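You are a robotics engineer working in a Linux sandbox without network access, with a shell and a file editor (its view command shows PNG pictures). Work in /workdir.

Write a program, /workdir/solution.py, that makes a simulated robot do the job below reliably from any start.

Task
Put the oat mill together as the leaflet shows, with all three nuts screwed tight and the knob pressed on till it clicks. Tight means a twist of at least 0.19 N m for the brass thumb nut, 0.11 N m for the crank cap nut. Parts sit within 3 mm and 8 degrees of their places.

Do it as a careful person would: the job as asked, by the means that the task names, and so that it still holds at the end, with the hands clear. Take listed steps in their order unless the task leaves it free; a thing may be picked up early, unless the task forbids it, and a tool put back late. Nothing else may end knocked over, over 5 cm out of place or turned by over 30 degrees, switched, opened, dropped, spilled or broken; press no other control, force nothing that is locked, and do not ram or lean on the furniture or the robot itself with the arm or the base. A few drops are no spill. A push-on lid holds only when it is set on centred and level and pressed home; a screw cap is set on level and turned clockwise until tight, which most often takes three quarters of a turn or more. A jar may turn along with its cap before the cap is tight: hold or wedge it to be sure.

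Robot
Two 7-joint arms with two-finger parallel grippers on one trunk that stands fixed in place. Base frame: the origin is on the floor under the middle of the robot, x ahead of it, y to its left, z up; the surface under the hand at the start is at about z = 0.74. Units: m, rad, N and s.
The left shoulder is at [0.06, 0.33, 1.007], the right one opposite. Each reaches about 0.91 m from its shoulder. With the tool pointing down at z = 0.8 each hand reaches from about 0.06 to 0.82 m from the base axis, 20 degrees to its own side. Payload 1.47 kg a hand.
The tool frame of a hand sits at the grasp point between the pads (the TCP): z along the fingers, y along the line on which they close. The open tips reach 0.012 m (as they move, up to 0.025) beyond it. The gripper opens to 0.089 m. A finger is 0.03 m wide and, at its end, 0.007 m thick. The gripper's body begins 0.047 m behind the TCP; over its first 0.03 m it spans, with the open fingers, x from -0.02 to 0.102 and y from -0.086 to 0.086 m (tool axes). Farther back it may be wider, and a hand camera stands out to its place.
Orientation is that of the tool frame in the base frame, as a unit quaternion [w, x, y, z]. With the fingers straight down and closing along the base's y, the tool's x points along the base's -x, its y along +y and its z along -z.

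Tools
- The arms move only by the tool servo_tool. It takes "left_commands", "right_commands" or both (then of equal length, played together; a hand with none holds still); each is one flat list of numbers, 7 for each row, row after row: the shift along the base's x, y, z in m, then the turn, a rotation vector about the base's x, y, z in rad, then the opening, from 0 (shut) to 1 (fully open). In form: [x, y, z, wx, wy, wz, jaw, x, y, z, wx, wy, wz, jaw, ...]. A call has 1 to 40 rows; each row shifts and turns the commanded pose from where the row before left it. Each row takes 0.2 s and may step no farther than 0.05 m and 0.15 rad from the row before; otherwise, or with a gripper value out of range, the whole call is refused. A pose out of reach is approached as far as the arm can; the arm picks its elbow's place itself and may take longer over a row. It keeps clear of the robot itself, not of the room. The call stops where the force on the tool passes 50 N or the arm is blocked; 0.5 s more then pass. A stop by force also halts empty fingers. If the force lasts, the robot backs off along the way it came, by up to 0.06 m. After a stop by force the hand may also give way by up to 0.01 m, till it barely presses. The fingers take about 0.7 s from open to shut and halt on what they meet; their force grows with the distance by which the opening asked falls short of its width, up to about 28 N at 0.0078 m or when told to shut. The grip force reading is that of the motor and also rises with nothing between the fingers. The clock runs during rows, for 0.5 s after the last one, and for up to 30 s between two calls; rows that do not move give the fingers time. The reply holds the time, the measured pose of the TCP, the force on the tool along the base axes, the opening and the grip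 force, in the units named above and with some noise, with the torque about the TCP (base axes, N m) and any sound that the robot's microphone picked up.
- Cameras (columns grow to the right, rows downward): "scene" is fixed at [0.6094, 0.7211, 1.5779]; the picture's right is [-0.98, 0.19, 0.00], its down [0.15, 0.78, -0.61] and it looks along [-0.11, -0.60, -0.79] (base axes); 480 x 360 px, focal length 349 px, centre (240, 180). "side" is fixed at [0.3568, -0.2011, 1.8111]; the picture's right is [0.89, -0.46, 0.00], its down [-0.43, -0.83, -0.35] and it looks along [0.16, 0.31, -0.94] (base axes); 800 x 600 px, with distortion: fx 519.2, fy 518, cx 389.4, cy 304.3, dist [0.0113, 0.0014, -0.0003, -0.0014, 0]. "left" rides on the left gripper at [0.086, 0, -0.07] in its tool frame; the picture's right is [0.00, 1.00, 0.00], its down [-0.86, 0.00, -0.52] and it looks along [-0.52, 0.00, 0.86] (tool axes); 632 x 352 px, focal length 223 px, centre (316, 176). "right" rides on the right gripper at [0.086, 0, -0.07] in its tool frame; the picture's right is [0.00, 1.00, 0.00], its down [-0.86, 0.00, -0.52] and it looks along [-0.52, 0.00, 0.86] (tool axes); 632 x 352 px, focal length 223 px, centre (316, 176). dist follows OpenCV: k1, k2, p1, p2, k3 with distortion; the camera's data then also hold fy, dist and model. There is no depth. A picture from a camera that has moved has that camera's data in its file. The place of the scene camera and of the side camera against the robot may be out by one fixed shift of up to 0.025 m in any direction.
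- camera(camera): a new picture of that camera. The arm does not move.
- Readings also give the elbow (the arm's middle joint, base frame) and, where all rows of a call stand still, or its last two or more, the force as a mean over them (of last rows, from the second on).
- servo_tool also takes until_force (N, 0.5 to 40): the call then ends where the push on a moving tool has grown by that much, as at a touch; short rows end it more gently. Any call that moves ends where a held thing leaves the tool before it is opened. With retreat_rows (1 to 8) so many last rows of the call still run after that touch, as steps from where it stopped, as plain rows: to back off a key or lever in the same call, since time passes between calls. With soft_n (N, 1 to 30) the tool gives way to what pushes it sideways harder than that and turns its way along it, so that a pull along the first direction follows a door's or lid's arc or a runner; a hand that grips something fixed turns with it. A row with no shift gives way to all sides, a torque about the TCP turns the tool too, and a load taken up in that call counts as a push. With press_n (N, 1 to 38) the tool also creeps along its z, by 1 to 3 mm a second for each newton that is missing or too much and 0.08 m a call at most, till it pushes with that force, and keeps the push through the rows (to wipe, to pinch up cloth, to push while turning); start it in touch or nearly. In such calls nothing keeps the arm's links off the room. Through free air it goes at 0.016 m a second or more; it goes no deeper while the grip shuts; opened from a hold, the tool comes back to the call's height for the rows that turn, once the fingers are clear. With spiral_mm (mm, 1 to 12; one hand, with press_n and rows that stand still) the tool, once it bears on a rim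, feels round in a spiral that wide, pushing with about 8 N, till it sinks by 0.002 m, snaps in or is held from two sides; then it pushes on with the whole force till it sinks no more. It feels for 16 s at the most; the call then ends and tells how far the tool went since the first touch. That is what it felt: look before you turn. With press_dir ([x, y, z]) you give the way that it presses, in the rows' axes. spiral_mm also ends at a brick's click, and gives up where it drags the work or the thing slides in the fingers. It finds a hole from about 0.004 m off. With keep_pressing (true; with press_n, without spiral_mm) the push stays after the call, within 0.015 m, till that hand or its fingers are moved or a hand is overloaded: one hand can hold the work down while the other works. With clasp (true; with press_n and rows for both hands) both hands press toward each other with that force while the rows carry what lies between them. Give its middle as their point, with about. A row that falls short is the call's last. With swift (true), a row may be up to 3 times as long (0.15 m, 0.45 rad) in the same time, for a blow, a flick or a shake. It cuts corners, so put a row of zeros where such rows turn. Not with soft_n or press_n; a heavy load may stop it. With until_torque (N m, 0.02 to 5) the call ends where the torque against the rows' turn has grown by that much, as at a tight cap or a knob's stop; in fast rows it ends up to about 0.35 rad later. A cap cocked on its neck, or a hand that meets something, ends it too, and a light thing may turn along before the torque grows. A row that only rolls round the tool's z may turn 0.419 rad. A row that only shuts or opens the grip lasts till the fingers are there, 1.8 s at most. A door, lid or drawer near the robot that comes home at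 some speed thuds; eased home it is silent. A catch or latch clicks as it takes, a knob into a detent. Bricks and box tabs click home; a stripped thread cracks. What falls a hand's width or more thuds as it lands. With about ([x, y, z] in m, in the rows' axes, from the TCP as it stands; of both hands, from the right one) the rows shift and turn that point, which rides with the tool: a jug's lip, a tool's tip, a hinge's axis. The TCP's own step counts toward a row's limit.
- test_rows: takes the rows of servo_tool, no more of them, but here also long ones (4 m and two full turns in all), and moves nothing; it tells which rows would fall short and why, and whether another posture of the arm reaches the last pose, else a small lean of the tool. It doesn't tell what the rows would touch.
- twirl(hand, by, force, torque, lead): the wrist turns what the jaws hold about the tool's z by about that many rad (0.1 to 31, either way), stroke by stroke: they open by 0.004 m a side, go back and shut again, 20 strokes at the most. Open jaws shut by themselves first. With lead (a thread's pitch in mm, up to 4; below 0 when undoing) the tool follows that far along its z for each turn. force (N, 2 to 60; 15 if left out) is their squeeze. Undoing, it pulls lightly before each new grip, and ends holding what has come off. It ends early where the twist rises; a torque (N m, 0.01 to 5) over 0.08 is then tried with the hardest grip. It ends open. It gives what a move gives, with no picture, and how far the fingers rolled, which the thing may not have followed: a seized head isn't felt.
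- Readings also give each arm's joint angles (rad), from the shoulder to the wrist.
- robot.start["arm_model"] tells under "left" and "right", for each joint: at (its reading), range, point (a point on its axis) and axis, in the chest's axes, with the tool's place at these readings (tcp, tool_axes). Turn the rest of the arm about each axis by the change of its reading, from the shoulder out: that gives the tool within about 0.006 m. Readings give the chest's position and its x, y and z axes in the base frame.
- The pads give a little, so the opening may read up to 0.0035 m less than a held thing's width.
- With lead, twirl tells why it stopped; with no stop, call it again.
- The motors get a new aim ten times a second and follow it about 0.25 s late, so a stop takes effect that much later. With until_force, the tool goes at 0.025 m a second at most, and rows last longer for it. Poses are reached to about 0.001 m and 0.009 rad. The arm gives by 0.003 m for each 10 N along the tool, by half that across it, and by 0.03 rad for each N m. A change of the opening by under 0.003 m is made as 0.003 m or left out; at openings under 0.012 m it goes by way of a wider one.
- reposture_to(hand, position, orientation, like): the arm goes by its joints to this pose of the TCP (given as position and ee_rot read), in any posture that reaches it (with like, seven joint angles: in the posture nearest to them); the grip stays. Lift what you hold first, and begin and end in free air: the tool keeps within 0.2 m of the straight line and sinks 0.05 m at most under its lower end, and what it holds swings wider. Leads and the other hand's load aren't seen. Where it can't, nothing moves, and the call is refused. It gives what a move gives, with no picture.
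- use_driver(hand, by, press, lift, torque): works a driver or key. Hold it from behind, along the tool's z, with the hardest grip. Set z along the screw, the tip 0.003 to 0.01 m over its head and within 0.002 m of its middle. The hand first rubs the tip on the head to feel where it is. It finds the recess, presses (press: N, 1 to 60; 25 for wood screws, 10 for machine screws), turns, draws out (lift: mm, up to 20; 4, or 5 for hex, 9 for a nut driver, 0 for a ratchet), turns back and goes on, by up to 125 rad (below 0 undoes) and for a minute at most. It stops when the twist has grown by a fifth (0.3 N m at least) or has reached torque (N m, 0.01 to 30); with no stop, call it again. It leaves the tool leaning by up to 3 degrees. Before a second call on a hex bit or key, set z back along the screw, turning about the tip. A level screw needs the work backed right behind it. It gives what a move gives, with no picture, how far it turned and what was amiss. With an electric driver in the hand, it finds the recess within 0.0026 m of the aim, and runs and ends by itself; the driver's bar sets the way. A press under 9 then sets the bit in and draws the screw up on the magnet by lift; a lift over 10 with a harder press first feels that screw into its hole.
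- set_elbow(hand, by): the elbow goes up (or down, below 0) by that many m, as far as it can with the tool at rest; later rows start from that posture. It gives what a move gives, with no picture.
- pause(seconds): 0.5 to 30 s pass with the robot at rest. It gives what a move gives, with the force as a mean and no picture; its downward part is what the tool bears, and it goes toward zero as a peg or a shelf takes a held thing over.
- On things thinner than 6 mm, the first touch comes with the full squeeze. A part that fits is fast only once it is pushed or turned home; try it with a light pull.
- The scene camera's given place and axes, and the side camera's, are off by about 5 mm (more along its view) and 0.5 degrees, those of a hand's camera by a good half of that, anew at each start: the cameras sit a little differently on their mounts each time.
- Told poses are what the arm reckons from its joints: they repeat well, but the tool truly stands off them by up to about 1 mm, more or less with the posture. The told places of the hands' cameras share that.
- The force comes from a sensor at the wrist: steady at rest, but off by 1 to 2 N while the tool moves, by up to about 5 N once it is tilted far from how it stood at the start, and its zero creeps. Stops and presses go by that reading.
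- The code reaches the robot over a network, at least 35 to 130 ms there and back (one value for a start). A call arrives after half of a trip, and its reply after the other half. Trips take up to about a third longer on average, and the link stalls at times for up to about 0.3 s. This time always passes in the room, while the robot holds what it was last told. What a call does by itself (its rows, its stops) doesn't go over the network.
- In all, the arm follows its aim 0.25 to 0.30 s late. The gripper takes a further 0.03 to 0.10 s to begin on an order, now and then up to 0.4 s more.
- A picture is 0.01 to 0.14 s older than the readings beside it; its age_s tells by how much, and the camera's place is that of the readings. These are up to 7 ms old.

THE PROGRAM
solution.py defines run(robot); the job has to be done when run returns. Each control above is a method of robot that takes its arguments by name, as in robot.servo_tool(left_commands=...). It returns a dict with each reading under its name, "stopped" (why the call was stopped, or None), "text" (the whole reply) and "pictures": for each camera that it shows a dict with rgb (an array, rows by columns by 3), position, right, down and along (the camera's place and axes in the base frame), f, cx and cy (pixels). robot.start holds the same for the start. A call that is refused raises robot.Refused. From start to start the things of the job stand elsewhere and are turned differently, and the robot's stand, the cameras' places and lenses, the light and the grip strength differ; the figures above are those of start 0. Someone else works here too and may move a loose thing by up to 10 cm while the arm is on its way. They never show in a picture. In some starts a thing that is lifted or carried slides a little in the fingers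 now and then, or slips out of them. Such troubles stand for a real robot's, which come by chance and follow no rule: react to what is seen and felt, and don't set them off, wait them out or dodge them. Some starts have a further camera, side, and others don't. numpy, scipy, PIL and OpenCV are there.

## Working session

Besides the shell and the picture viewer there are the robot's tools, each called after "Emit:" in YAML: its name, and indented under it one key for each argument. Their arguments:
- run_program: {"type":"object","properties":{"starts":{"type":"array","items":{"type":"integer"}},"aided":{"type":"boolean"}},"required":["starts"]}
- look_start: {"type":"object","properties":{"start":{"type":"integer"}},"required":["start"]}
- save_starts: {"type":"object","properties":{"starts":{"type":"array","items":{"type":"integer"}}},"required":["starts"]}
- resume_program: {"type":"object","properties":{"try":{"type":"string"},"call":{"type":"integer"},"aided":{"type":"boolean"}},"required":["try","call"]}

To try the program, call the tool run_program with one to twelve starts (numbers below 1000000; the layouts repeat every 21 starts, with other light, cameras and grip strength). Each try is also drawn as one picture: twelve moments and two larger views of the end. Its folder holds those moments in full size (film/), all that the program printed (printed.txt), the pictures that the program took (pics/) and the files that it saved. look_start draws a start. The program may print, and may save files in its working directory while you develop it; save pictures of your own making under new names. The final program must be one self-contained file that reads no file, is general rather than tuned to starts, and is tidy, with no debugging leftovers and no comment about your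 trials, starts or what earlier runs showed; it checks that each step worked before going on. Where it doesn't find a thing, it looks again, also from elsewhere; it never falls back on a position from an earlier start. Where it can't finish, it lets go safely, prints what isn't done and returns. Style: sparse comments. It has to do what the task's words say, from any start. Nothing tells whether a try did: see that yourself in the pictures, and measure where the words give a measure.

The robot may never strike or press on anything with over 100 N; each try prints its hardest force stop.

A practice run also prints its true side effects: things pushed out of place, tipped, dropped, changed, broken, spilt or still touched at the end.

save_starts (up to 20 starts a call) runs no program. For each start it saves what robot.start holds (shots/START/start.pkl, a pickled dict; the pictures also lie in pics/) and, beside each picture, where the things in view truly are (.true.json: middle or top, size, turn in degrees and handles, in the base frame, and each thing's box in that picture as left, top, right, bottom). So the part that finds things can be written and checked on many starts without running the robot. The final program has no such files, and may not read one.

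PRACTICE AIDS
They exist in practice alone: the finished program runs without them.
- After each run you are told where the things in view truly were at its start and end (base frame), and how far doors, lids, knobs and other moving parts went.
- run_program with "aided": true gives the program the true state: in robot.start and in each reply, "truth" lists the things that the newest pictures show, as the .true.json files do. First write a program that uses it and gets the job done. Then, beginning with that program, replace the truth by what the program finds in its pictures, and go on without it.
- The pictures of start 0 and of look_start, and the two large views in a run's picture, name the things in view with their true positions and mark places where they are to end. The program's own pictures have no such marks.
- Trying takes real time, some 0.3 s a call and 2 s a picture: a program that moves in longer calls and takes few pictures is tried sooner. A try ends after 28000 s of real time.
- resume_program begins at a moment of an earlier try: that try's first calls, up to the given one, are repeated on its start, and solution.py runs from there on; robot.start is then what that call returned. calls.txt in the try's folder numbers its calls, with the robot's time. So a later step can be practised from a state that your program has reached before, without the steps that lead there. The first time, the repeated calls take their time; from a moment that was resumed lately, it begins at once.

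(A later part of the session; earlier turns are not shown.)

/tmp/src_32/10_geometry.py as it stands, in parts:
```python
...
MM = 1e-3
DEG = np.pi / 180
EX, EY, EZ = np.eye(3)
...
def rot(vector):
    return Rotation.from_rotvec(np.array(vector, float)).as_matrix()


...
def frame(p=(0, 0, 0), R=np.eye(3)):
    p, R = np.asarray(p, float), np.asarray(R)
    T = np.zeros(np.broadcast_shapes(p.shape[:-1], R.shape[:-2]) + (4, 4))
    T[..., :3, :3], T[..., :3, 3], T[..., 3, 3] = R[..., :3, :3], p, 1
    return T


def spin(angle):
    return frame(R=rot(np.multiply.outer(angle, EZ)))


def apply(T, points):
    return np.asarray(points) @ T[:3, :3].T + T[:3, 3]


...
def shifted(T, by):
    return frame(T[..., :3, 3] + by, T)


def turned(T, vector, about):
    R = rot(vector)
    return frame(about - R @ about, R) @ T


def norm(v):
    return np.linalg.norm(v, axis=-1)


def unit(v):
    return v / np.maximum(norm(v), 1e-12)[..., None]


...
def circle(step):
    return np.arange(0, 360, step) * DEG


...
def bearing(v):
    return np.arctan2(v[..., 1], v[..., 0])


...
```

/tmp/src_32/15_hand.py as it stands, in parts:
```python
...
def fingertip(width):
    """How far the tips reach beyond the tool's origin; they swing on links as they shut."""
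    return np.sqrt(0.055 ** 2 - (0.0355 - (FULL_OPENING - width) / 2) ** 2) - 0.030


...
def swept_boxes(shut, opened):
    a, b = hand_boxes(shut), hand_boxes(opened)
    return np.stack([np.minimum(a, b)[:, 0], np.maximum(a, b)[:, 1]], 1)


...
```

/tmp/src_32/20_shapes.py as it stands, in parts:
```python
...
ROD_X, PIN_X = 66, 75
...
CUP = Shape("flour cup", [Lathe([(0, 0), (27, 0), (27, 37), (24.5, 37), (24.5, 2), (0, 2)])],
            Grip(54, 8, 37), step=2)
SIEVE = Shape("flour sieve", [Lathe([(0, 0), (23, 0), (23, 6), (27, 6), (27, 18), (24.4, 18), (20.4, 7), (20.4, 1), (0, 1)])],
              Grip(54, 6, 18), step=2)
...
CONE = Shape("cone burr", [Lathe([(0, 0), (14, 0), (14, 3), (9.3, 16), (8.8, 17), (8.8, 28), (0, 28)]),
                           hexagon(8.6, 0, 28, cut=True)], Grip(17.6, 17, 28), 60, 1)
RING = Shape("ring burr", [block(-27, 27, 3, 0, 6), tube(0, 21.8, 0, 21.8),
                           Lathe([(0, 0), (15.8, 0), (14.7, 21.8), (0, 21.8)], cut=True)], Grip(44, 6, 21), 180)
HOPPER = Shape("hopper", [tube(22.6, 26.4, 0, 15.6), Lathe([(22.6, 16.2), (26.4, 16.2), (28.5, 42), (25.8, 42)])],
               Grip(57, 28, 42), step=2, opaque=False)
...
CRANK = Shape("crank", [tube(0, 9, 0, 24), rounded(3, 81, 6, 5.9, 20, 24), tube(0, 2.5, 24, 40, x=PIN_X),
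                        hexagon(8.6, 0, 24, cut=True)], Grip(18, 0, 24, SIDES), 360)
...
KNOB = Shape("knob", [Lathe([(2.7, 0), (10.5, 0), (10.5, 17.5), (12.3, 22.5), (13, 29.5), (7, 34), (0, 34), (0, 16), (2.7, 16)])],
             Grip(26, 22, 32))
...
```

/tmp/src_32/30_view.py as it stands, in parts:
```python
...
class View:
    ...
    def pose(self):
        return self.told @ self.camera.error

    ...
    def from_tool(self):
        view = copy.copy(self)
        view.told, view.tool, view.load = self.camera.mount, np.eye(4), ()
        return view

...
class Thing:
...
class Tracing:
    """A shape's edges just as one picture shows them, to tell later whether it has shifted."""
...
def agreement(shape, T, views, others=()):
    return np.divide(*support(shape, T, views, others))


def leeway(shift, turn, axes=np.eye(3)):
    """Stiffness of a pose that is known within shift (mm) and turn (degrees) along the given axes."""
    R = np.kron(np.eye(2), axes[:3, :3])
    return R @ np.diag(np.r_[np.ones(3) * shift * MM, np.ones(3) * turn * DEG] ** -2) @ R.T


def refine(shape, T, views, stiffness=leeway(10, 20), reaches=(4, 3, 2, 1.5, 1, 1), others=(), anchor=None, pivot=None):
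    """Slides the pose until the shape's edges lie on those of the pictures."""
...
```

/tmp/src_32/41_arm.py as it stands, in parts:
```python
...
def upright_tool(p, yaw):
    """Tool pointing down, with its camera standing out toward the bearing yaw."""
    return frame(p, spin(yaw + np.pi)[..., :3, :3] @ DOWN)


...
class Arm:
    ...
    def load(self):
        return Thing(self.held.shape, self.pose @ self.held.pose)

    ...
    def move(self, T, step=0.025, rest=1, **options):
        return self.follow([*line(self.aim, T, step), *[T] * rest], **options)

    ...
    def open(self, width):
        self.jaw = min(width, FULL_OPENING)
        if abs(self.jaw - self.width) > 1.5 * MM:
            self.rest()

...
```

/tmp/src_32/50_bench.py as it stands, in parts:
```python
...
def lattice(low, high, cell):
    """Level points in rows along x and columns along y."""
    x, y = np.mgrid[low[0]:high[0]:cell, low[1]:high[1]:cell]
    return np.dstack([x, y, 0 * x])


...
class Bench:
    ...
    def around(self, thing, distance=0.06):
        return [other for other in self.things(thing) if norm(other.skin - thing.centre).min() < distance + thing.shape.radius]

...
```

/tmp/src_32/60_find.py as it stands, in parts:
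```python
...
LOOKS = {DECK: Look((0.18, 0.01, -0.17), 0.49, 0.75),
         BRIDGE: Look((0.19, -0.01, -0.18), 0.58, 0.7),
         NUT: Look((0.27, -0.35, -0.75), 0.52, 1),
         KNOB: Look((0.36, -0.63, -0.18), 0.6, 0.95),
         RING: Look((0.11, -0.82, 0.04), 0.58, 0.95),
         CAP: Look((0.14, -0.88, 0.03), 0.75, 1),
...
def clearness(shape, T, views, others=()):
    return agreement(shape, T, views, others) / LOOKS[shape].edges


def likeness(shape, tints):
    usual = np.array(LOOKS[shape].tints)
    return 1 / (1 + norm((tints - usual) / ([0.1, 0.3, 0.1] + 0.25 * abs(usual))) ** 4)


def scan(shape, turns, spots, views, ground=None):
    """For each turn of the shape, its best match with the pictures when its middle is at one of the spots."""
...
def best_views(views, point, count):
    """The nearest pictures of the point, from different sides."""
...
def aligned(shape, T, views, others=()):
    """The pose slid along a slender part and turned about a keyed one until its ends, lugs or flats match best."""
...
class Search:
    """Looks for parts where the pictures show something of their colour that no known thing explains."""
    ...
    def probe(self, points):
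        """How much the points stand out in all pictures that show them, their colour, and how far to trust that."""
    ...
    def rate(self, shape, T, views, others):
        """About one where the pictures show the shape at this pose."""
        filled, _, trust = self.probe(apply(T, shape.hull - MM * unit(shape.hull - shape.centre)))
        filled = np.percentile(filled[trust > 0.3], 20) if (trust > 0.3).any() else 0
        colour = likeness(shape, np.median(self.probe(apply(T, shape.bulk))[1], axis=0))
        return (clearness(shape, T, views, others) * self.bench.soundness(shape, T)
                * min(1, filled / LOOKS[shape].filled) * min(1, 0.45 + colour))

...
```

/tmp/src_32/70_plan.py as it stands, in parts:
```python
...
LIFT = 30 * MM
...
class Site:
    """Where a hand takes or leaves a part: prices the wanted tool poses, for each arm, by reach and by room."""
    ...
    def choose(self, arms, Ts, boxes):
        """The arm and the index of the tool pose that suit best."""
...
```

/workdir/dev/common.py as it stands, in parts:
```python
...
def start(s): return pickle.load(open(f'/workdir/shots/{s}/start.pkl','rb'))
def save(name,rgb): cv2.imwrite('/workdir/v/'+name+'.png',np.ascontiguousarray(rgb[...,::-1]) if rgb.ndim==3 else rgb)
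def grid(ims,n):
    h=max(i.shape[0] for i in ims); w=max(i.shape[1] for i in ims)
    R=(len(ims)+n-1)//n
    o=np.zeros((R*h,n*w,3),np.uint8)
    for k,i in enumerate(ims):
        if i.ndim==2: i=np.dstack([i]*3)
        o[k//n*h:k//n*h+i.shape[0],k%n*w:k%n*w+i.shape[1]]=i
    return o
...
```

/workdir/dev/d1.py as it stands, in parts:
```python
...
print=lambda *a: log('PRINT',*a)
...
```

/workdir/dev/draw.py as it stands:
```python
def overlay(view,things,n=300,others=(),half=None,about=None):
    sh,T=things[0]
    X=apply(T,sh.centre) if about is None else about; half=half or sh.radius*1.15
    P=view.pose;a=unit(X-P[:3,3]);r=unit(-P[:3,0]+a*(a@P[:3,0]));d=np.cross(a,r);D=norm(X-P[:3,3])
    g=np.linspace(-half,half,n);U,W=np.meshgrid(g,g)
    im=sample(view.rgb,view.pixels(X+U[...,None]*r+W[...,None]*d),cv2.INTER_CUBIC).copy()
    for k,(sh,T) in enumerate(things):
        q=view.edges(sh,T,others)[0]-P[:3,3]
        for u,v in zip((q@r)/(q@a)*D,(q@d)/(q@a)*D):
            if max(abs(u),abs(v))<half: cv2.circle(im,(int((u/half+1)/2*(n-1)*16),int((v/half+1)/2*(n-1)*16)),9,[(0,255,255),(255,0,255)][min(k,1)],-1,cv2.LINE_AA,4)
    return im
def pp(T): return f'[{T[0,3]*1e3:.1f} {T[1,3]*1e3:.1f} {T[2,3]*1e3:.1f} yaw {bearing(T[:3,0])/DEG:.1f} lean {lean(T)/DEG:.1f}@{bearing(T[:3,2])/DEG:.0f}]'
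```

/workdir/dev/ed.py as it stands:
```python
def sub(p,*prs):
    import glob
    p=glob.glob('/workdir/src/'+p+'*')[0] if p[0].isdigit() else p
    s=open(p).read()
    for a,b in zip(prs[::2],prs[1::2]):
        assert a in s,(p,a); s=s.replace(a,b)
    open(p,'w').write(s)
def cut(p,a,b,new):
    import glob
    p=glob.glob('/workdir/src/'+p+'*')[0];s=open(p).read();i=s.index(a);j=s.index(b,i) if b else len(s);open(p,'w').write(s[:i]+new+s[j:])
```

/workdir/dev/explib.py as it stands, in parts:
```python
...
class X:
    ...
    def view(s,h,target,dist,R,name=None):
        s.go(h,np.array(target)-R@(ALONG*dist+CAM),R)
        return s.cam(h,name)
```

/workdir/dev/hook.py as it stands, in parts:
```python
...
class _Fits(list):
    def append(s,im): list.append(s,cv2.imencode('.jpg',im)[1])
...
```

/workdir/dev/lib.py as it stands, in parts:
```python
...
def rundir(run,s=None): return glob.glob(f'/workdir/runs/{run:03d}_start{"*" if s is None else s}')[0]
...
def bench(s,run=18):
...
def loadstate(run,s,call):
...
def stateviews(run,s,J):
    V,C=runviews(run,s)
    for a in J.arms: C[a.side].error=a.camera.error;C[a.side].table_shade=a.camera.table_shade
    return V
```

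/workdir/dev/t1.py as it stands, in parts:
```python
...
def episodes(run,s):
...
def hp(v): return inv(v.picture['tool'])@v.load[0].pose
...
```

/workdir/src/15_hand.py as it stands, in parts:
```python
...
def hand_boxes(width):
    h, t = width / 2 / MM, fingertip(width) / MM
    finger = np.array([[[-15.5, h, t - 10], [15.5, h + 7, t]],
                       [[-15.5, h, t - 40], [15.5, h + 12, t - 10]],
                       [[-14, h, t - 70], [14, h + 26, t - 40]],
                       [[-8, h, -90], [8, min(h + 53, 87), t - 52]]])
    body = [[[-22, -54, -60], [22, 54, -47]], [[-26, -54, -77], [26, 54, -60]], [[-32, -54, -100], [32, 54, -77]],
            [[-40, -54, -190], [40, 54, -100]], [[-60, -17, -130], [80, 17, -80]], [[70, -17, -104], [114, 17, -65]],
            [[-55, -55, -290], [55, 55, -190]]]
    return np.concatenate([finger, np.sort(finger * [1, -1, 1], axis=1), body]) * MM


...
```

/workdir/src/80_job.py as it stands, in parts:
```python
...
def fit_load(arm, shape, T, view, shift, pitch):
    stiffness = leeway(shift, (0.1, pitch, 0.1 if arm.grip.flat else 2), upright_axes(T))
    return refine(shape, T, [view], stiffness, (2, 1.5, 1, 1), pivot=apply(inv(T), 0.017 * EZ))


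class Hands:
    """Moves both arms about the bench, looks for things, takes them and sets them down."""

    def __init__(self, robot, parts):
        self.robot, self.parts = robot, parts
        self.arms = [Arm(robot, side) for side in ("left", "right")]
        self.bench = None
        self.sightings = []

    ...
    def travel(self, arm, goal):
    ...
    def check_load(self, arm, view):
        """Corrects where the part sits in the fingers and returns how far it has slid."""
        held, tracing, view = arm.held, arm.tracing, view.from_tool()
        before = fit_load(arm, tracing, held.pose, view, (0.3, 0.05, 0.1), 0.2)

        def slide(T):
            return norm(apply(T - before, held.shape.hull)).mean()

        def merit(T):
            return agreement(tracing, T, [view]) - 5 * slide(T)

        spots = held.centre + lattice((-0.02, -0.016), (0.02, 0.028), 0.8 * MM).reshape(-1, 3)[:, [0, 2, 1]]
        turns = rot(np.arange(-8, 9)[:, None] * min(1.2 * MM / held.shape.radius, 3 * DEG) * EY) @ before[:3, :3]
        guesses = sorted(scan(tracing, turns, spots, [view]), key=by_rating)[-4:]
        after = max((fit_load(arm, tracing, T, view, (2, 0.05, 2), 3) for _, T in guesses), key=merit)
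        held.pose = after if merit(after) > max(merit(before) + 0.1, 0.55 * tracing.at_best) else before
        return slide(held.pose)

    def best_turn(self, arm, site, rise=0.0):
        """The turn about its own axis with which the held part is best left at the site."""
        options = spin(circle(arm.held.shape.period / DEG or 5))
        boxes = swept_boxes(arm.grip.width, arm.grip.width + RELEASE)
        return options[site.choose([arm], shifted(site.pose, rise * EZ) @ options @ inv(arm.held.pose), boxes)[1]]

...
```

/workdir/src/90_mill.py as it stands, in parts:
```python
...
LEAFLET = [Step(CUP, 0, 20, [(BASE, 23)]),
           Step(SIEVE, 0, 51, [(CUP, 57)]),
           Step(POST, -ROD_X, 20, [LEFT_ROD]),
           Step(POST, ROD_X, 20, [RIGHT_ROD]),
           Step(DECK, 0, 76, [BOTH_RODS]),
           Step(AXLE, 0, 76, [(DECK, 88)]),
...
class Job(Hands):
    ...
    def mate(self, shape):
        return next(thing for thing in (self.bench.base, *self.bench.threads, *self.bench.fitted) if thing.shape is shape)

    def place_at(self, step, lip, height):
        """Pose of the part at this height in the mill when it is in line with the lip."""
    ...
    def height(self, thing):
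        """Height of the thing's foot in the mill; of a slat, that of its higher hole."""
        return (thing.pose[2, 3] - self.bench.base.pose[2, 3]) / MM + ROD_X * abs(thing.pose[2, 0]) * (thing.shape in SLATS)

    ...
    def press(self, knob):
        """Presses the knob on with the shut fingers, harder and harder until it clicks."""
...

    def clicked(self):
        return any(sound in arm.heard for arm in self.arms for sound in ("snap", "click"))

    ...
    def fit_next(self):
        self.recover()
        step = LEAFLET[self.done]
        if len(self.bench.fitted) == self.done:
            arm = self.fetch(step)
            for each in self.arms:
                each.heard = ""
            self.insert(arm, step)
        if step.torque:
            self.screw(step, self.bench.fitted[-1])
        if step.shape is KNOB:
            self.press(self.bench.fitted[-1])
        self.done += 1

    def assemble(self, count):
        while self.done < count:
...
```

```bash
cd /workdir/dev && python - <<'E'
from ed import *
sub('15','''[[[-22, -54, -60], [22, 54, -47]], [[-26, -54, -77], [26, 54, -60]],''','''[[[-22, -54, -60], [26, 54, -47]], [[-26, -54, -77], [28, 54, -60]],''')
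cut('80','''        held, tracing, view = arm.held, arm.tracing, view.from_tool()''','''    def best_turn(''','''        shape, tracing, view = arm.held.shape, arm.tracing, view.from_tool()
        before = fit_load(arm, tracing, arm.held.pose, view, (0.3, 0.05, 0.1), 0.2)
        after = seek_load(arm, tracing, before, view, 0.55 * tracing.at_best)
        if agreement(tracing, after, [view]) < 0.3 * tracing.at_best:
            after = seek_load(arm, shape, before, view, 0.7 * LOOKS[shape].edges)
            if after is not before:
                arm.tracing = Tracing(shape, after, view)
        arm.held.pose = after
        return slide(shape, before, after)

''')
sub('80','''class Hands:''','''def slide(shape, A, B):
    return norm(apply(A - B, shape.hull)).mean()


def seek_load(arm, model, before, view, least):
    """Where the picture shows the held part in the fingers, if it clearly is not where it was before."""
    shape = arm.held.shape

    def merit(T):
        return agreement(model, T, [view]) - 5 * slide(shape, T, before)

    spots = apply(before, shape.centre) + lattice((-0.02, -0.016), (0.02, 0.028), 0.8 * MM).reshape(-1, 3)[:, [0, 2, 1]]
    turns = rot(np.arange(-8, 9)[:, None] * min(1.2 * MM / shape.radius, 3 * DEG) * EY) @ before[:3, :3]
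    guesses = [T for _, T in sorted(scan(model, turns, spots, [view]), key=by_rating)[-4:]]
    if model is shape and not arm.grip.flat:
        guesses = [aligned(shape, T, [view]) for T in guesses]
    after = max((fit_load(arm, model, T, view, (2, 0.05, 2), 3) for T in guesses), key=merit)
    return after if merit(after) > max(merit(before) + 0.1, least) else before


class Hands:''')
E
grep -n "def check_load" -A14 ../src/80_job.py | tail -5
cat > t2.py <<'E'
from t1 import *
class A: pass
ims=[]
for run,s,ks in ((32,63,(92,94)),(32,65,(192,194)),(32,70,(112,131,132)),(32,71,(103,))):
  for ep in episodes(run,s):
    for v in ep:
      if v.n in ks:
        sh=v.load[0].shape;a=A();a.grip=sh.grip;T=hp(v);a.held=Thing(sh,T);w=v.from_tool()
        B=seek_load(a,sh,T,w,0)
        print(s,sh.name,v.n,pp(T),round(agreement(sh,T,[w]),2),pp(B),round(agreement(sh,B,[w]),2),'first',round(agreement(sh,hp(ep[1]),[ep[1].from_tool()]),2),LOOKS[sh].edges)
        ims+=[overlay(w,[(sh,T)],250),overlay(w,[(sh,B)],250,about=apply(T,sh.centre))]
save('a',grid(ims,6))
E
python t2.py
```

```text
264-        return slide(shape, before, after)
265-
266-    def best_turn(self, arm, site, rise=0.0):
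267-        """The turn about its own axis with which the held part is best left at the site."""
268-        options = spin(circle(arm.held.shape.period / DEG or 5))
63 cone burr 92 [-6.1 -0.2 39.4 yaw 20.7 lean 154.9@-0] 0.03 [-5.3 -0.2 62.5 yaw -21.7 lean 172.1@0] 0.35 first 0.46 0.4
63 cone burr 94 [-6.2 -0.2 39.4 yaw 20.7 lean 154.9@-0] 0.03 [5.8 0.3 43.2 yaw -24.3 lean 142.0@0] 0.37 first 0.46 0.4
65 crank 192 [-0.3 0.2 30.0 yaw 0.0 lean 175.9@0] 0.25 [-0.3 0.2 30.0 yaw 0.0 lean 175.9@0] 0.25 first 0.45 0.36
65 crank 194 [0.1 0.2 30.0 yaw 0.1 lean 175.8@0] 0.26 [0.1 0.2 30.0 yaw 0.1 lean 175.8@0] 0.26 first 0.45 0.36
70 axle 112 [-10.1 -0.2 93.2 yaw 90.0 lean 171.2@-0] 0.22 [-10.1 -0.2 88.9 yaw 90.0 lean 168.5@-0] 0.4 first 0.32 0.35
70 ring burr 131 [15.7 0.2 35.2 yaw -0.7 lean 150.8@180] 0.09 [22.5 0.2 35.7 yaw -29.3 lean 133.5@180] 0.28 first 0.54 0.58
70 ring burr 132 [15.6 0.3 35.2 yaw -0.0 lean 150.8@180] 0.18 [23.2 0.2 33.8 yaw -49.0 lean 130.9@180] 0.47 first 0.54 0.58
71 cone burr 103 [-11.1 -0.1 38.1 yaw 6.0 lean 154.9@-0] 0.21 [-11.1 -0.1 38.1 yaw 6.0 lean 154.9@-0] 0.21 first 0.4 0.4
```

View /workdir/v/a.png

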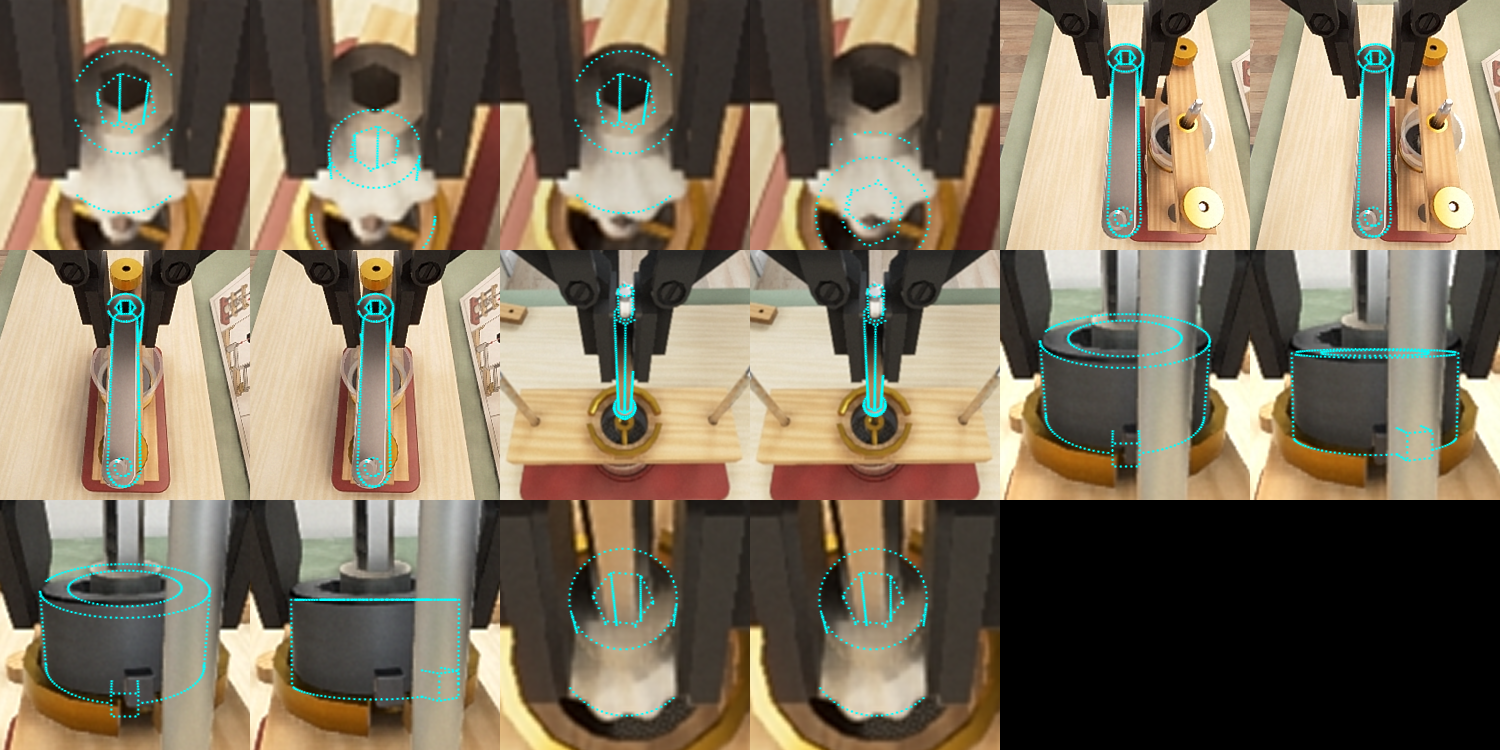

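```bash
cd /workdir/dev && python - <<'E'
from ed import *
cut('80','''def seek_load(''','''class Hands:''','''def seek_load(arm, model, before, view, least, reach=1.0, rolls=(0,)):
    """Where the picture shows the held part in the fingers, if it clearly is not where it was before."""
    shape = arm.held.shape

    def merit(T):
        return agreement(model, T, [view]) - 5 * slide(shape, T, before)

    shifts = lattice(*reach * np.array([(-0.02, -0.016), (0.02, 0.028)]), 0.8 * MM).reshape(-1, 3)[:, [0, 2, 1]]
    pitches = reach * np.arange(-8, 9) * min(1.2 * MM / shape.radius, 3 * DEG)
    turns = [frame(R=rot(pitch * EY)) @ before @ spin(roll * DEG) for pitch in pitches for roll in rolls]
    guesses = sorted(scan(model, turns, apply(before, shape.centre) + shifts, [view]), key=by_rating)[-4:]
    after = max((fit_load(arm, model, T, view, (2, 0.05, 2), 3) for _, T in guesses), key=merit)
    return after if merit(after) > max(merit(before) + 0.1, least) else before


''')
sub('80','''            after = seek_load(arm, shape, before, view, 0.7 * LOOKS[shape].edges)''','''            after = seek_load(arm, shape, before, view, 0.7 * LOOKS[shape].edges, 0.2, range(-20, 40, 10) if shape is CONE else [0])''')
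E
sed -i 's/B=seek_load(a,sh,T,w,0)/B=seek_load(a,sh,T,w,0,0.2,range(-20,40,10) if sh is CONE else [0])/' t2.py; python t2.py
```

```text
63 cone burr 92 [-6.1 -0.2 39.4 yaw 20.7 lean 154.9@-0] 0.03 [-6.9 -0.2 41.7 yaw 30.6 lean 161.9@-0] 0.36 first 0.46 0.4
63 cone burr 94 [-6.2 -0.2 39.4 yaw 20.7 lean 154.9@-0] 0.03 [-6.4 -0.2 41.3 yaw 30.4 lean 161.8@-0] 0.35 first 0.46 0.4
65 crank 192 [-0.3 0.2 30.0 yaw 0.0 lean 175.9@0] 0.25 [-0.3 0.2 30.0 yaw 0.0 lean 175.9@0] 0.25 first 0.45 0.36
65 crank 194 [0.1 0.2 30.0 yaw 0.1 lean 175.8@0] 0.26 [0.1 0.2 30.0 yaw 0.1 lean 175.8@0] 0.26 first 0.45 0.36
70 axle 112 [-10.1 -0.2 93.2 yaw 90.0 lean 171.2@-0] 0.22 [-9.6 -0.1 91.1 yaw 90.0 lean 171.8@-0] 0.33 first 0.32 0.35
70 ring burr 131 [15.7 0.2 35.2 yaw -0.7 lean 150.8@180] 0.09 [19.4 0.3 32.4 yaw 0.2 lean 146.7@180] 0.21 first 0.54 0.58
70 ring burr 132 [15.6 0.3 35.2 yaw -0.0 lean 150.8@180] 0.18 [20.2 0.1 32.2 yaw -1.9 lean 145.9@180] 0.31 first 0.54 0.58
71 cone burr 103 [-11.1 -0.1 38.1 yaw 6.0 lean 154.9@-0] 0.21 [-11.1 -0.1 38.1 yaw 6.0 lean 154.9@-0] 0.21 first 0.4 0.4
```

View /workdir/v/a.png

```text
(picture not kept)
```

```bash
cd /workdir && for s in 63 65 68 70 71 72 73 75 82; do echo -n "$s: "; grep "locate crank" runs/032_start$s/log.txt </dev/null | sed 's/.*yaw \([-0-9.]*\).* ag \(.*\)/\1(\2)/' | tr '\n' ' '; echo; done; dev/lg 32 75 672 702 160 | grep -v "sunk\|repos" | cut -c1-150 | tail -26; sed -n 1,32p dev/d1.py | cut -c1-220 | grep -n "refine" 
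```

```text
63: -92.5(0.28) -92.7(0.31) -91.9(0.03) 
65: -93.4(0.38) -94.0(0.25) -89.8(0.15) 
68: -88.3(0.32) -88.3(0.28) -88.5(0.14) 
70: -89.8(0.33) -91.7(0.32) -92.4(0.02) 
71: -92.3(0.22) -91.5(0.28) -93.6(0.04) 
72: -91.4(0.31) -90.7(0.30) -94.1(0.04) 
73: -89.4(0.27) -89.1(0.27) -89.5(0.02) 
75: -89.3(0.34) -88.7(0.33) -84.0(0.01) 
82: -92.5(0.31) -90.6(0.28) -91.9(0.00) 
 #675 1401s r servo 3 [0. 0. 0.] -> [ 643.5 -134.8 782.4] F [0.8 1.1 0.9] w26.3
 fit95 fit_load knob v[188] [-16.5 -0.0 30.1 yaw 0.4 lean 119.8@-0] moved [-0.1 -0. -0.1] [ 0. -0.3 -0. ] ag 0.49
 #677 1403s r servo 7 [ 0. 0. 30.] -> [ 643.5 -134.8 812.2] F [0.8 1.1 0.5] w26.3
 load [-16.5 -0.0 30.1 yaw 0.1 lean 119.8@-0] v189 ag 0.72/0.71
 #679 1406s r servo 10 [ 0. 0. 250.] -> [ 643.4 -135.1 1062.4] F [0.6 1.3 1.4] w26.3
 #682 1410s r servo 5 [-99.4 -11.2 -0. ] -> [483.2 -76.4 992.8] F [0.4 1.3 0.3] w26.3
 load [-16.5 -0.0 30.1 yaw -0.1 lean 119.8@-0] v191 ag 0.61/0.71
 fit96 fit base v[190, 191] [531.5 -9.7 748.4 yaw -90.2 lean 0.0@-14] moved [ 0.6 1.4 -0.1] [ 0. 0. -0.3] ag 0.62
 #684 1412s r servo 1 [ 0. 0. 17.] -> [ 483.4 -76.6 1009.7] F [0.2 1.6 0.8] w26.3
 #685 1413s r servo 4 [ 50.1 7. -25. ] -> [533.3 -68.8 984.5] F [0.3 1.6 0.5] w26.3
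 #686 1414s r servo 3 [0. 0. 0.] -> [533.3 -68.9 984.7] F [0.2 1.5 0.7] w26.3
 load [-16.5 -0.0 30.1 yaw -0.4 lean 119.8@-0] v192 ag 0.50/0.71
 fit97 locate crank v[190, 191, 192] [531.9 -10.2 904.5 yaw -84.0 lean 1.1@-75] moved [-1.2 0.9 0.2] [-0.3 -0.2 0.4] ag 0.01
 #688 1416s r servo 3 [ 3.4 1.1 -0.1] -> [537.3 -68.2 985. ] F [0.2 1.4 0.7] w26.3
 #689 1421s r servo 19 [ 0. 0. -24.2] uf4.8} -> [536.9 -67.4 961.1] F [0.1 3.4 0.9] w26.3 M [ 0.06 0.07 -0.07]
 #690 1422s r servo 9 [ 0. 0. -9.3] uf4.8} -> [537.2 -67.9 957.2] F [0.4 1.5 1.8] w26.3 M [-0.01 0.05 -0.06] row 6 (right hand): touch"}
 #691 1424s r servo 3 [0. 0. 0.] -> [537.2 -67.9 957.2] F [0.4 1.3 1.1] w35.3
 #692 1426s r servo 5 [ 0. 0. 30.] -> [536.7 -68. 987.1] F [0.4 1.7 0.7] w35.3
 #694 1426s r servo 1 [ 0. 0. 25.] -> [ 536.7 -68. 1011.4] F [0.4 1.2 0.5] w35.3
 #697 1435s l servo 3 [0. 0. 0.] -> [539.6 -85.4 998.8] F [-0.4 0.3 -0.4] w0.0
 #698 1439s l servo 17 [ 0. 0. -18.] uf3} -> [540. -85.8 985.3] F [-0.5 0.3 0.5] w0.0 M [-0.05 -0.08 0.01] row 16 (left hand): touch"}
 #699 1440s l servo 6 [0. 0. 0.] {'press_n': 8, 'press_dir': [0, 0, -1]} -> [540.5 -86. 984.9] F [-1.3 1.2 6.4] w0.0
 #700 1442s l servo 6 [0. 0. 0.] {'press_n': 14, 'press_dir': [0, 0, -1]} -> [540.8 -86. 983.9] F [-2.1 2. 12.1] w0.0 {'heard': 'snap'}
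 #701 1445s l servo 9 [ 0. 0. 60.] -> [ 540.2 -85.7 1032.1] F [-0.4 0.2 -0.3] w0.0
PRINT The mill is assembled.
END cpu 127.066682604 calls 702
```

```bash
cd /workdir/dev && python - <<'E'
from ed import *
sub('90','''    def clicked(self):''','''    def square_crank(self, knob):
        """Shuts the fingers round the knob's proper place, which swings the crank in line with the bridge."""
        base, width = self.bench.base.pose, KNOB.grip.width
        place = apply(base, np.array([PIN_X, 0, self.height(knob)]) * MM)
        astray = abs((knob.centre - place) @ base[:3, 1])
        if astray > 2 * MM:
            Ts = upright_tool(place + (0.015 + fingertip(width)) * EZ, bearing(base[:3, 0]) + circle(180))
            Ts = np.concatenate([turned(Ts, -tilt * EY, place + 0.028 * EZ) for tilt in (0, 0.1)])
            opening = width + 2 * astray + 14 * MM
            arm, k = Site(self.bench, knob.pose, LIFT, knob).choose(self.arms, Ts, swept_boxes(width, opening))
            arm.open(opening)
            self.travel(arm, shifted(Ts[k], LIFT * EZ))
            if not arm.move(Ts[k], step=4 * MM, until_force=4):
                arm.open(width - MM)
                arm.open(opening)
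            arm.move(shifted(Ts[k], LIFT * EZ), step=8 * MM)

    def clicked(self):''','''            self.press(self.bench.fitted[-1])
''','''            self.press(self.bench.fitted[-1])
            with contextlib.suppress(Trouble):
                self.square_crank(self.bench.fitted[-1])
''')
E
sed -i 's/            opening = width + 2 \* astray + 14 \* MM/            opening = min(width + 2 * astray + 14 * MM, FULL_OPENING)/' ../src/90_mill.py
sed -n 211,212p ../src/20_shapes.py; cat > r3.py <<'E'
from lib import *
for s in (75,68,63,73):
    st=sorted(int(os.path.basename(f)[5:-4]) for f in glob.glob(rundir(32,s)+'/state*.pkl'))
    J=loadstate(32,s,st[-1]);c=J.mate(CRANK);c.pose=c.pose@spin(.1)
    k=Thing(KNOB,J.place_at(LEAFLET[-1],LEAFLET[-1].lips[0],180));J.bench.fitted.append(k)
    class E(Exception): pass
    def tr(a,T): print(s,a.side,pp(T),a.jaw);raise E
    J.travel=tr
    for a in J.arms: a.rest=lambda:0
    try: J.square_crank(k)
    except E: pass
E
python r3.py; cat f2.py | head -30
```

```text
KNOB = Shape("knob", [Lathe([(2.7, 0), (10.5, 0), (10.5, 17.5), (12.3, 22.5), (13, 29.5), (7, 34), (0, 34), (0, 16), (2.7, 16)])],
             Grip(26, 22, 32))
75 left [529.8 -86.1 998.3 yaw -90.0 lean 174.3@0] 0.06272796863645128
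68 right [680.5 -33.9 999.7 yaw 90.0 lean 174.3@0] 0.06092946666311655
63 left [630.7 15.7 998.8 yaw -90.3 lean 180.0@0] 0.0547774363534516
73 right [629.9 -136.2 999.1 yaw 90.0 lean 174.3@0] 0.05804204417557146
from lib import *
import sys
def job(s):
    V,cloud=survey(s,RUN);t=time.time();b=Bench(V,cloud,spot_base([v.picture for v in V]));S=Search(b,V);out=[]
    TR=[(NAMES[t['name']],np.array(t['centre']),t['tilt']) for t in truth(s) if t['name'] in NAMES]
    S.is_sure=lambda e:True;S.find([st.shape for st in LEAFLET]);TRACE=[(k[0],k[1],v[0],v[1].pose) for k,v in S.tried.items() if v[1]];print(len(S.strangers()),end=' ');print(s,round(time.time()-t),len(TRACE),flush=True)
    for x,p,ti in TR:
        if not any(t.shape is x and norm(t.centre-p)<.005 for t in b.loose): print('   MISSED',s,x.name)
    for sh in LOOKS:
        L=[t for t in b.loose if t.shape is sh];n=sum(st.shape is sh for st in LEAFLET);tr=[x for x in TRACE if x[0] is sh]
        if len(L)<n or len(tr)>n+2: print('  ',s,sh.name,len(L),[(x[1],round(float(x[2]),2)) for x in tr if x[2]>.55])
        for th in L+[Thing(sh,max([x for x in tr],key=lambda e:e[2])[3]) for k in range(n-len(L))]:
            T=th.pose;c=th.centre;vs=best_views(V,c,10);fl,col,_=S.probe(apply(T,sh.bulk));ag=agreement(sh,T,vs,b.around(th))
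            e=min([(norm(c-p)*1e3,lean(T)/DEG-ti) for x,p,ti in TR if x is sh]+[(999,0)])
            if 4<e[0]<999 and (e[0]<40 or n==1) or e[0]<40 and abs(e[1])>6: print('   ERR',s,sh.name,np.round(e))
            out.append(dict(s=s,name=sh.name,T=T,ag=ag,fl=fl.mean(),col=np.median(col,0),im=overlay(vs[0],[(sh,T)],90)))
    return out
RUN=int(sys.argv[1]);R=sum(pmap(job,eval(sys.argv[2])),[]);pickle.dump(R,open(f'found{RUN}.pkl','wb'));print()
for sh in LOOKS:
    r=[x for x in R if x['name']==sh.name];P=lambda f,q:np.percentile([f(x) for x in r],q).round(2)
    print(sh.name,'ag',P(lambda x:x['ag'],[0,15,50]),'fl',P(lambda x:x['fl'],[0,15,50]),'col',np.median([x['col'] for x in r],0).round(2),np.std([x['col'] for x in r],0).round(2))
save('a',grid([x['im'] for x in R],17))
```

```bash
cd /workdir/dev && cat > e1.py <<'E'
from lib import *
J=loadstate(32,74,337);b=J.bench
V=stateviews(32,74,J)[:140]
TR={CUP:(.688,.256,.749),SIEVE:(.444,.346,.749),HOPPER:(.711,.358,.745),RING:(.61,.213,.749)}
ims=[]
for sh,p in TR.items():
    for side in('left','right'):
        vs=best_views([v for v in V if v.side==side],np.array(p)+.015*EZ,8)
        S=Search(b,vs,np.array(p));oth=[t for t in b.around(Thing(sh,frame(p))) if t.shape is not sh]
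        T=refine(sh,frame(p),vs,leeway(3,8),others=oth)
        fl,_,tr=S.probe(apply(T,sh.hull-MM*unit(sh.hull-sh.centre)));col=np.median(S.probe(apply(T,sh.bulk))[1],0)
        print(sh.name,side,len(vs),round(norm(vs[0].eye-p),2),pp(T),'clear %.2f'%clearness(sh,T,vs,oth),'filled %.2f'%(np.percentile(fl,20)/LOOKS[sh].filled),col.round(2),'like %.2f'%likeness(sh,col),'rate %.2f'%S.rate(sh,T,vs,oth))
        for v in vs[:3]: ims.append(overlay(v,[(sh,T@frame(EZ))],200,about=apply(T,sh.centre)))
save('a',grid(ims,6))
E
python e1.py
```

```text
flour cup left 8 0.19 [687.8 254.5 749.8 yaw 0.0 lean 1.1@110] clear 0.95 filled 0.56 [ 0.04 -0.05 -0.09] like 0.71 rate 0.53
flour cup right 8 0.44 [685.5 252.8 749.4 yaw -0.1 lean 5.3@43] clear 0.97 filled 1.59 [ 0.11 -0.13 -0.05] like 1.00 rate 0.97
flour sieve left 8 0.22 [443.5 345.0 747.9 yaw 0.0 lean 0.7@123] clear 0.72 filled 0.33 [ 0.03 -0.18 -0.05] like 0.37 rate 0.20
flour sieve right 5 0.48 [444.8 344.5 747.8 yaw 0.0 lean 5.5@99] clear 0.87 filled 1.21 [ 0.08 -0.2   0.08] like 0.99 rate 0.77
hopper left 8 0.19 [710.1 357.3 744.4 yaw 0.0 lean 3.2@-19] clear 0.30 filled 0.47 [-0. -0.  0.] like 0.90 rate 0.11
hopper right 5 0.51 [709.8 359.1 742.0 yaw -0.2 lean 8.8@17] clear 0.40 filled 1.30 [ 0.01 -0.09  0.06] like 0.91 rate 0.21
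ring burr left 8 0.2 [608.9 211.7 747.9 yaw 4.8 lean 2.8@28] clear 0.89 filled 1.02 [ 0.09 -0.7  -0.09] like 0.30 rate 0.66
ring burr right 8 0.35 [610.9 212.2 749.0 yaw -7.0 lean 2.3@101] clear 0.97 filled 1.09 [ 0.13 -0.69  0.03] like 0.99 rate 0.97
```

View /workdir/v/a.png

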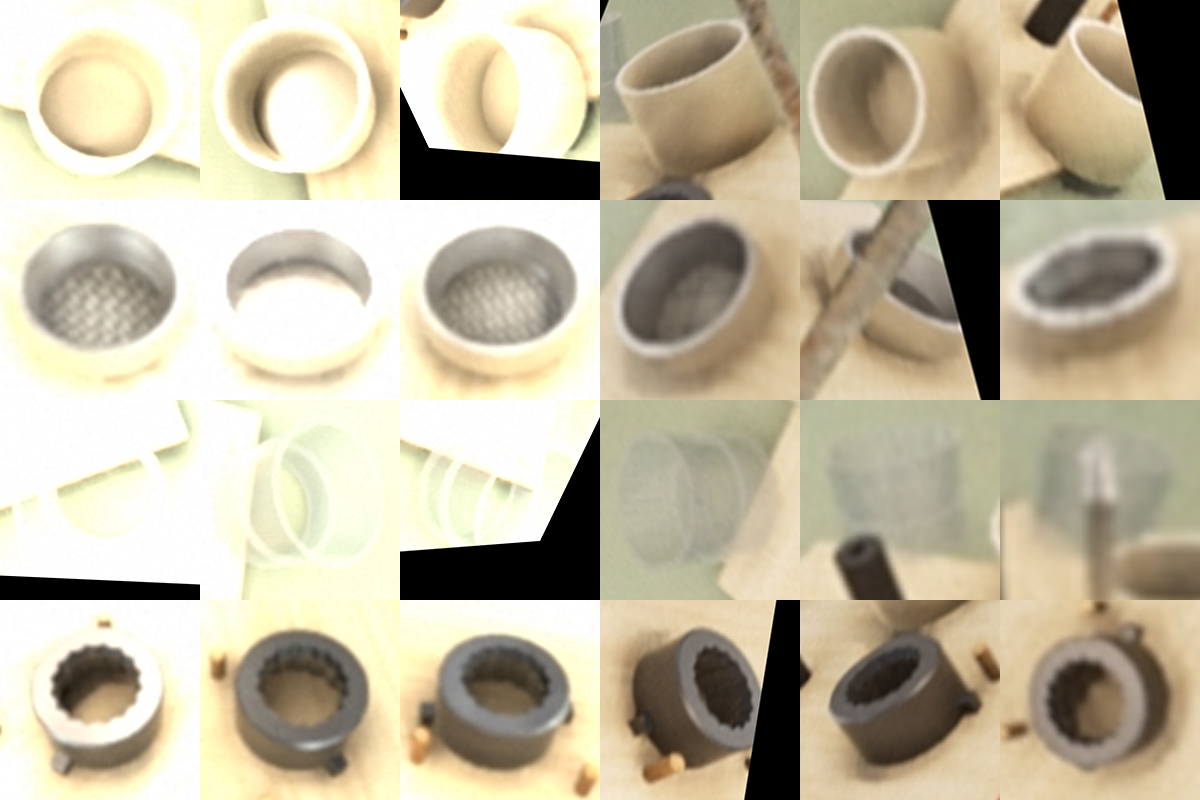

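```bash
cd /workdir/dev && sed -n 20,58p ../src/30_view.py; python - <<'E'
from lib import *
for run,s in [(32,74),(32,77),(32,64),(32,73),(29,48),(32,63)]:
    f=open(rundir(run,s)+'/views.pkl','rb');V=[pickle.load(f) for _ in range(26)]
    print(s,[round(np.mean([cv2.imdecode(v['rgb'],1).min(2)>245 for v in V if v['side']==h]),3) for h in('left','right')])
for s in (1005,1018,4): print(s,[round((start(s)['pictures'][h]['rgb'].min(2)>245).mean(),3) for h in('left','right')])
E
```

```text
    R = np.c_[picture["right"], picture["down"], picture["along"]]
    return frame(picture["position"], rot(rotvec(R)))


def pixels(picture, pose, points):
    lens = np.array([[picture["f"], 0, picture["cx"] - 0.5], [0, picture["f"], picture["cy"] - 0.5], [0, 0, 1]]) @ pose[:3, :3].T
    local = lens @ np.reshape(points, (-1, 3)).T - lens @ pose[:3, 3:]
    return np.where(local[2] > 1e-3, local[:2] / np.maximum(local[2], 1e-3), -1e3).T.reshape(np.shape(points)[:-1] + (2,))


def packed(values):
    """The values in hundredths, which take half the room; sample unpacks them."""
    return np.int16(np.round(100 * values))


def sample(image, at, method=cv2.INTER_LINEAR):
    if at.ndim == 2:
        return sample(image, at[None], method)[0] if len(at) else np.zeros((0,) + image.shape[2:])
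    values = cv2.remap(image, np.ascontiguousarray(at, np.float32), None, method)
    return values * np.float32(0.01) if image.dtype == np.int16 else values


class View:
    def __init__(self, picture, camera, width, load=()):
        self.picture, self.camera, self.width, self.load = picture, camera, width, load
        self.rgb = np.ascontiguousarray(picture["rgb"], np.uint8)
        self.told = told_pose(picture)
        self.tool = self.told @ inv(camera.mount)
        self.hand = hand_boxes(width)[:9] + np.array([[-1, 0, -1], [1, 0, 1]]) * MM

    @property
    def pose(self):
        return self.told @ self.camera.error

    @property
    def eye(self):
        return self.pose[:3, 3]

74 [np.float64(0.453), np.float64(0.0)]
77 [np.float64(0.0), np.float64(0.094)]
64 [np.float64(0.018), np.float64(0.031)]
73 [np.float64(0.0), np.float64(0.014)]
48 [np.float64(0.034), np.float64(0.03)]
63 [np.float64(0.0), np.float64(0.0)]
1005 [np.float64(0.123), np.float64(0.001)]
1018 [np.float64(0.0), np.float64(0.12)]
4 [np.float64(0.063), np.float64(0.014)]
```

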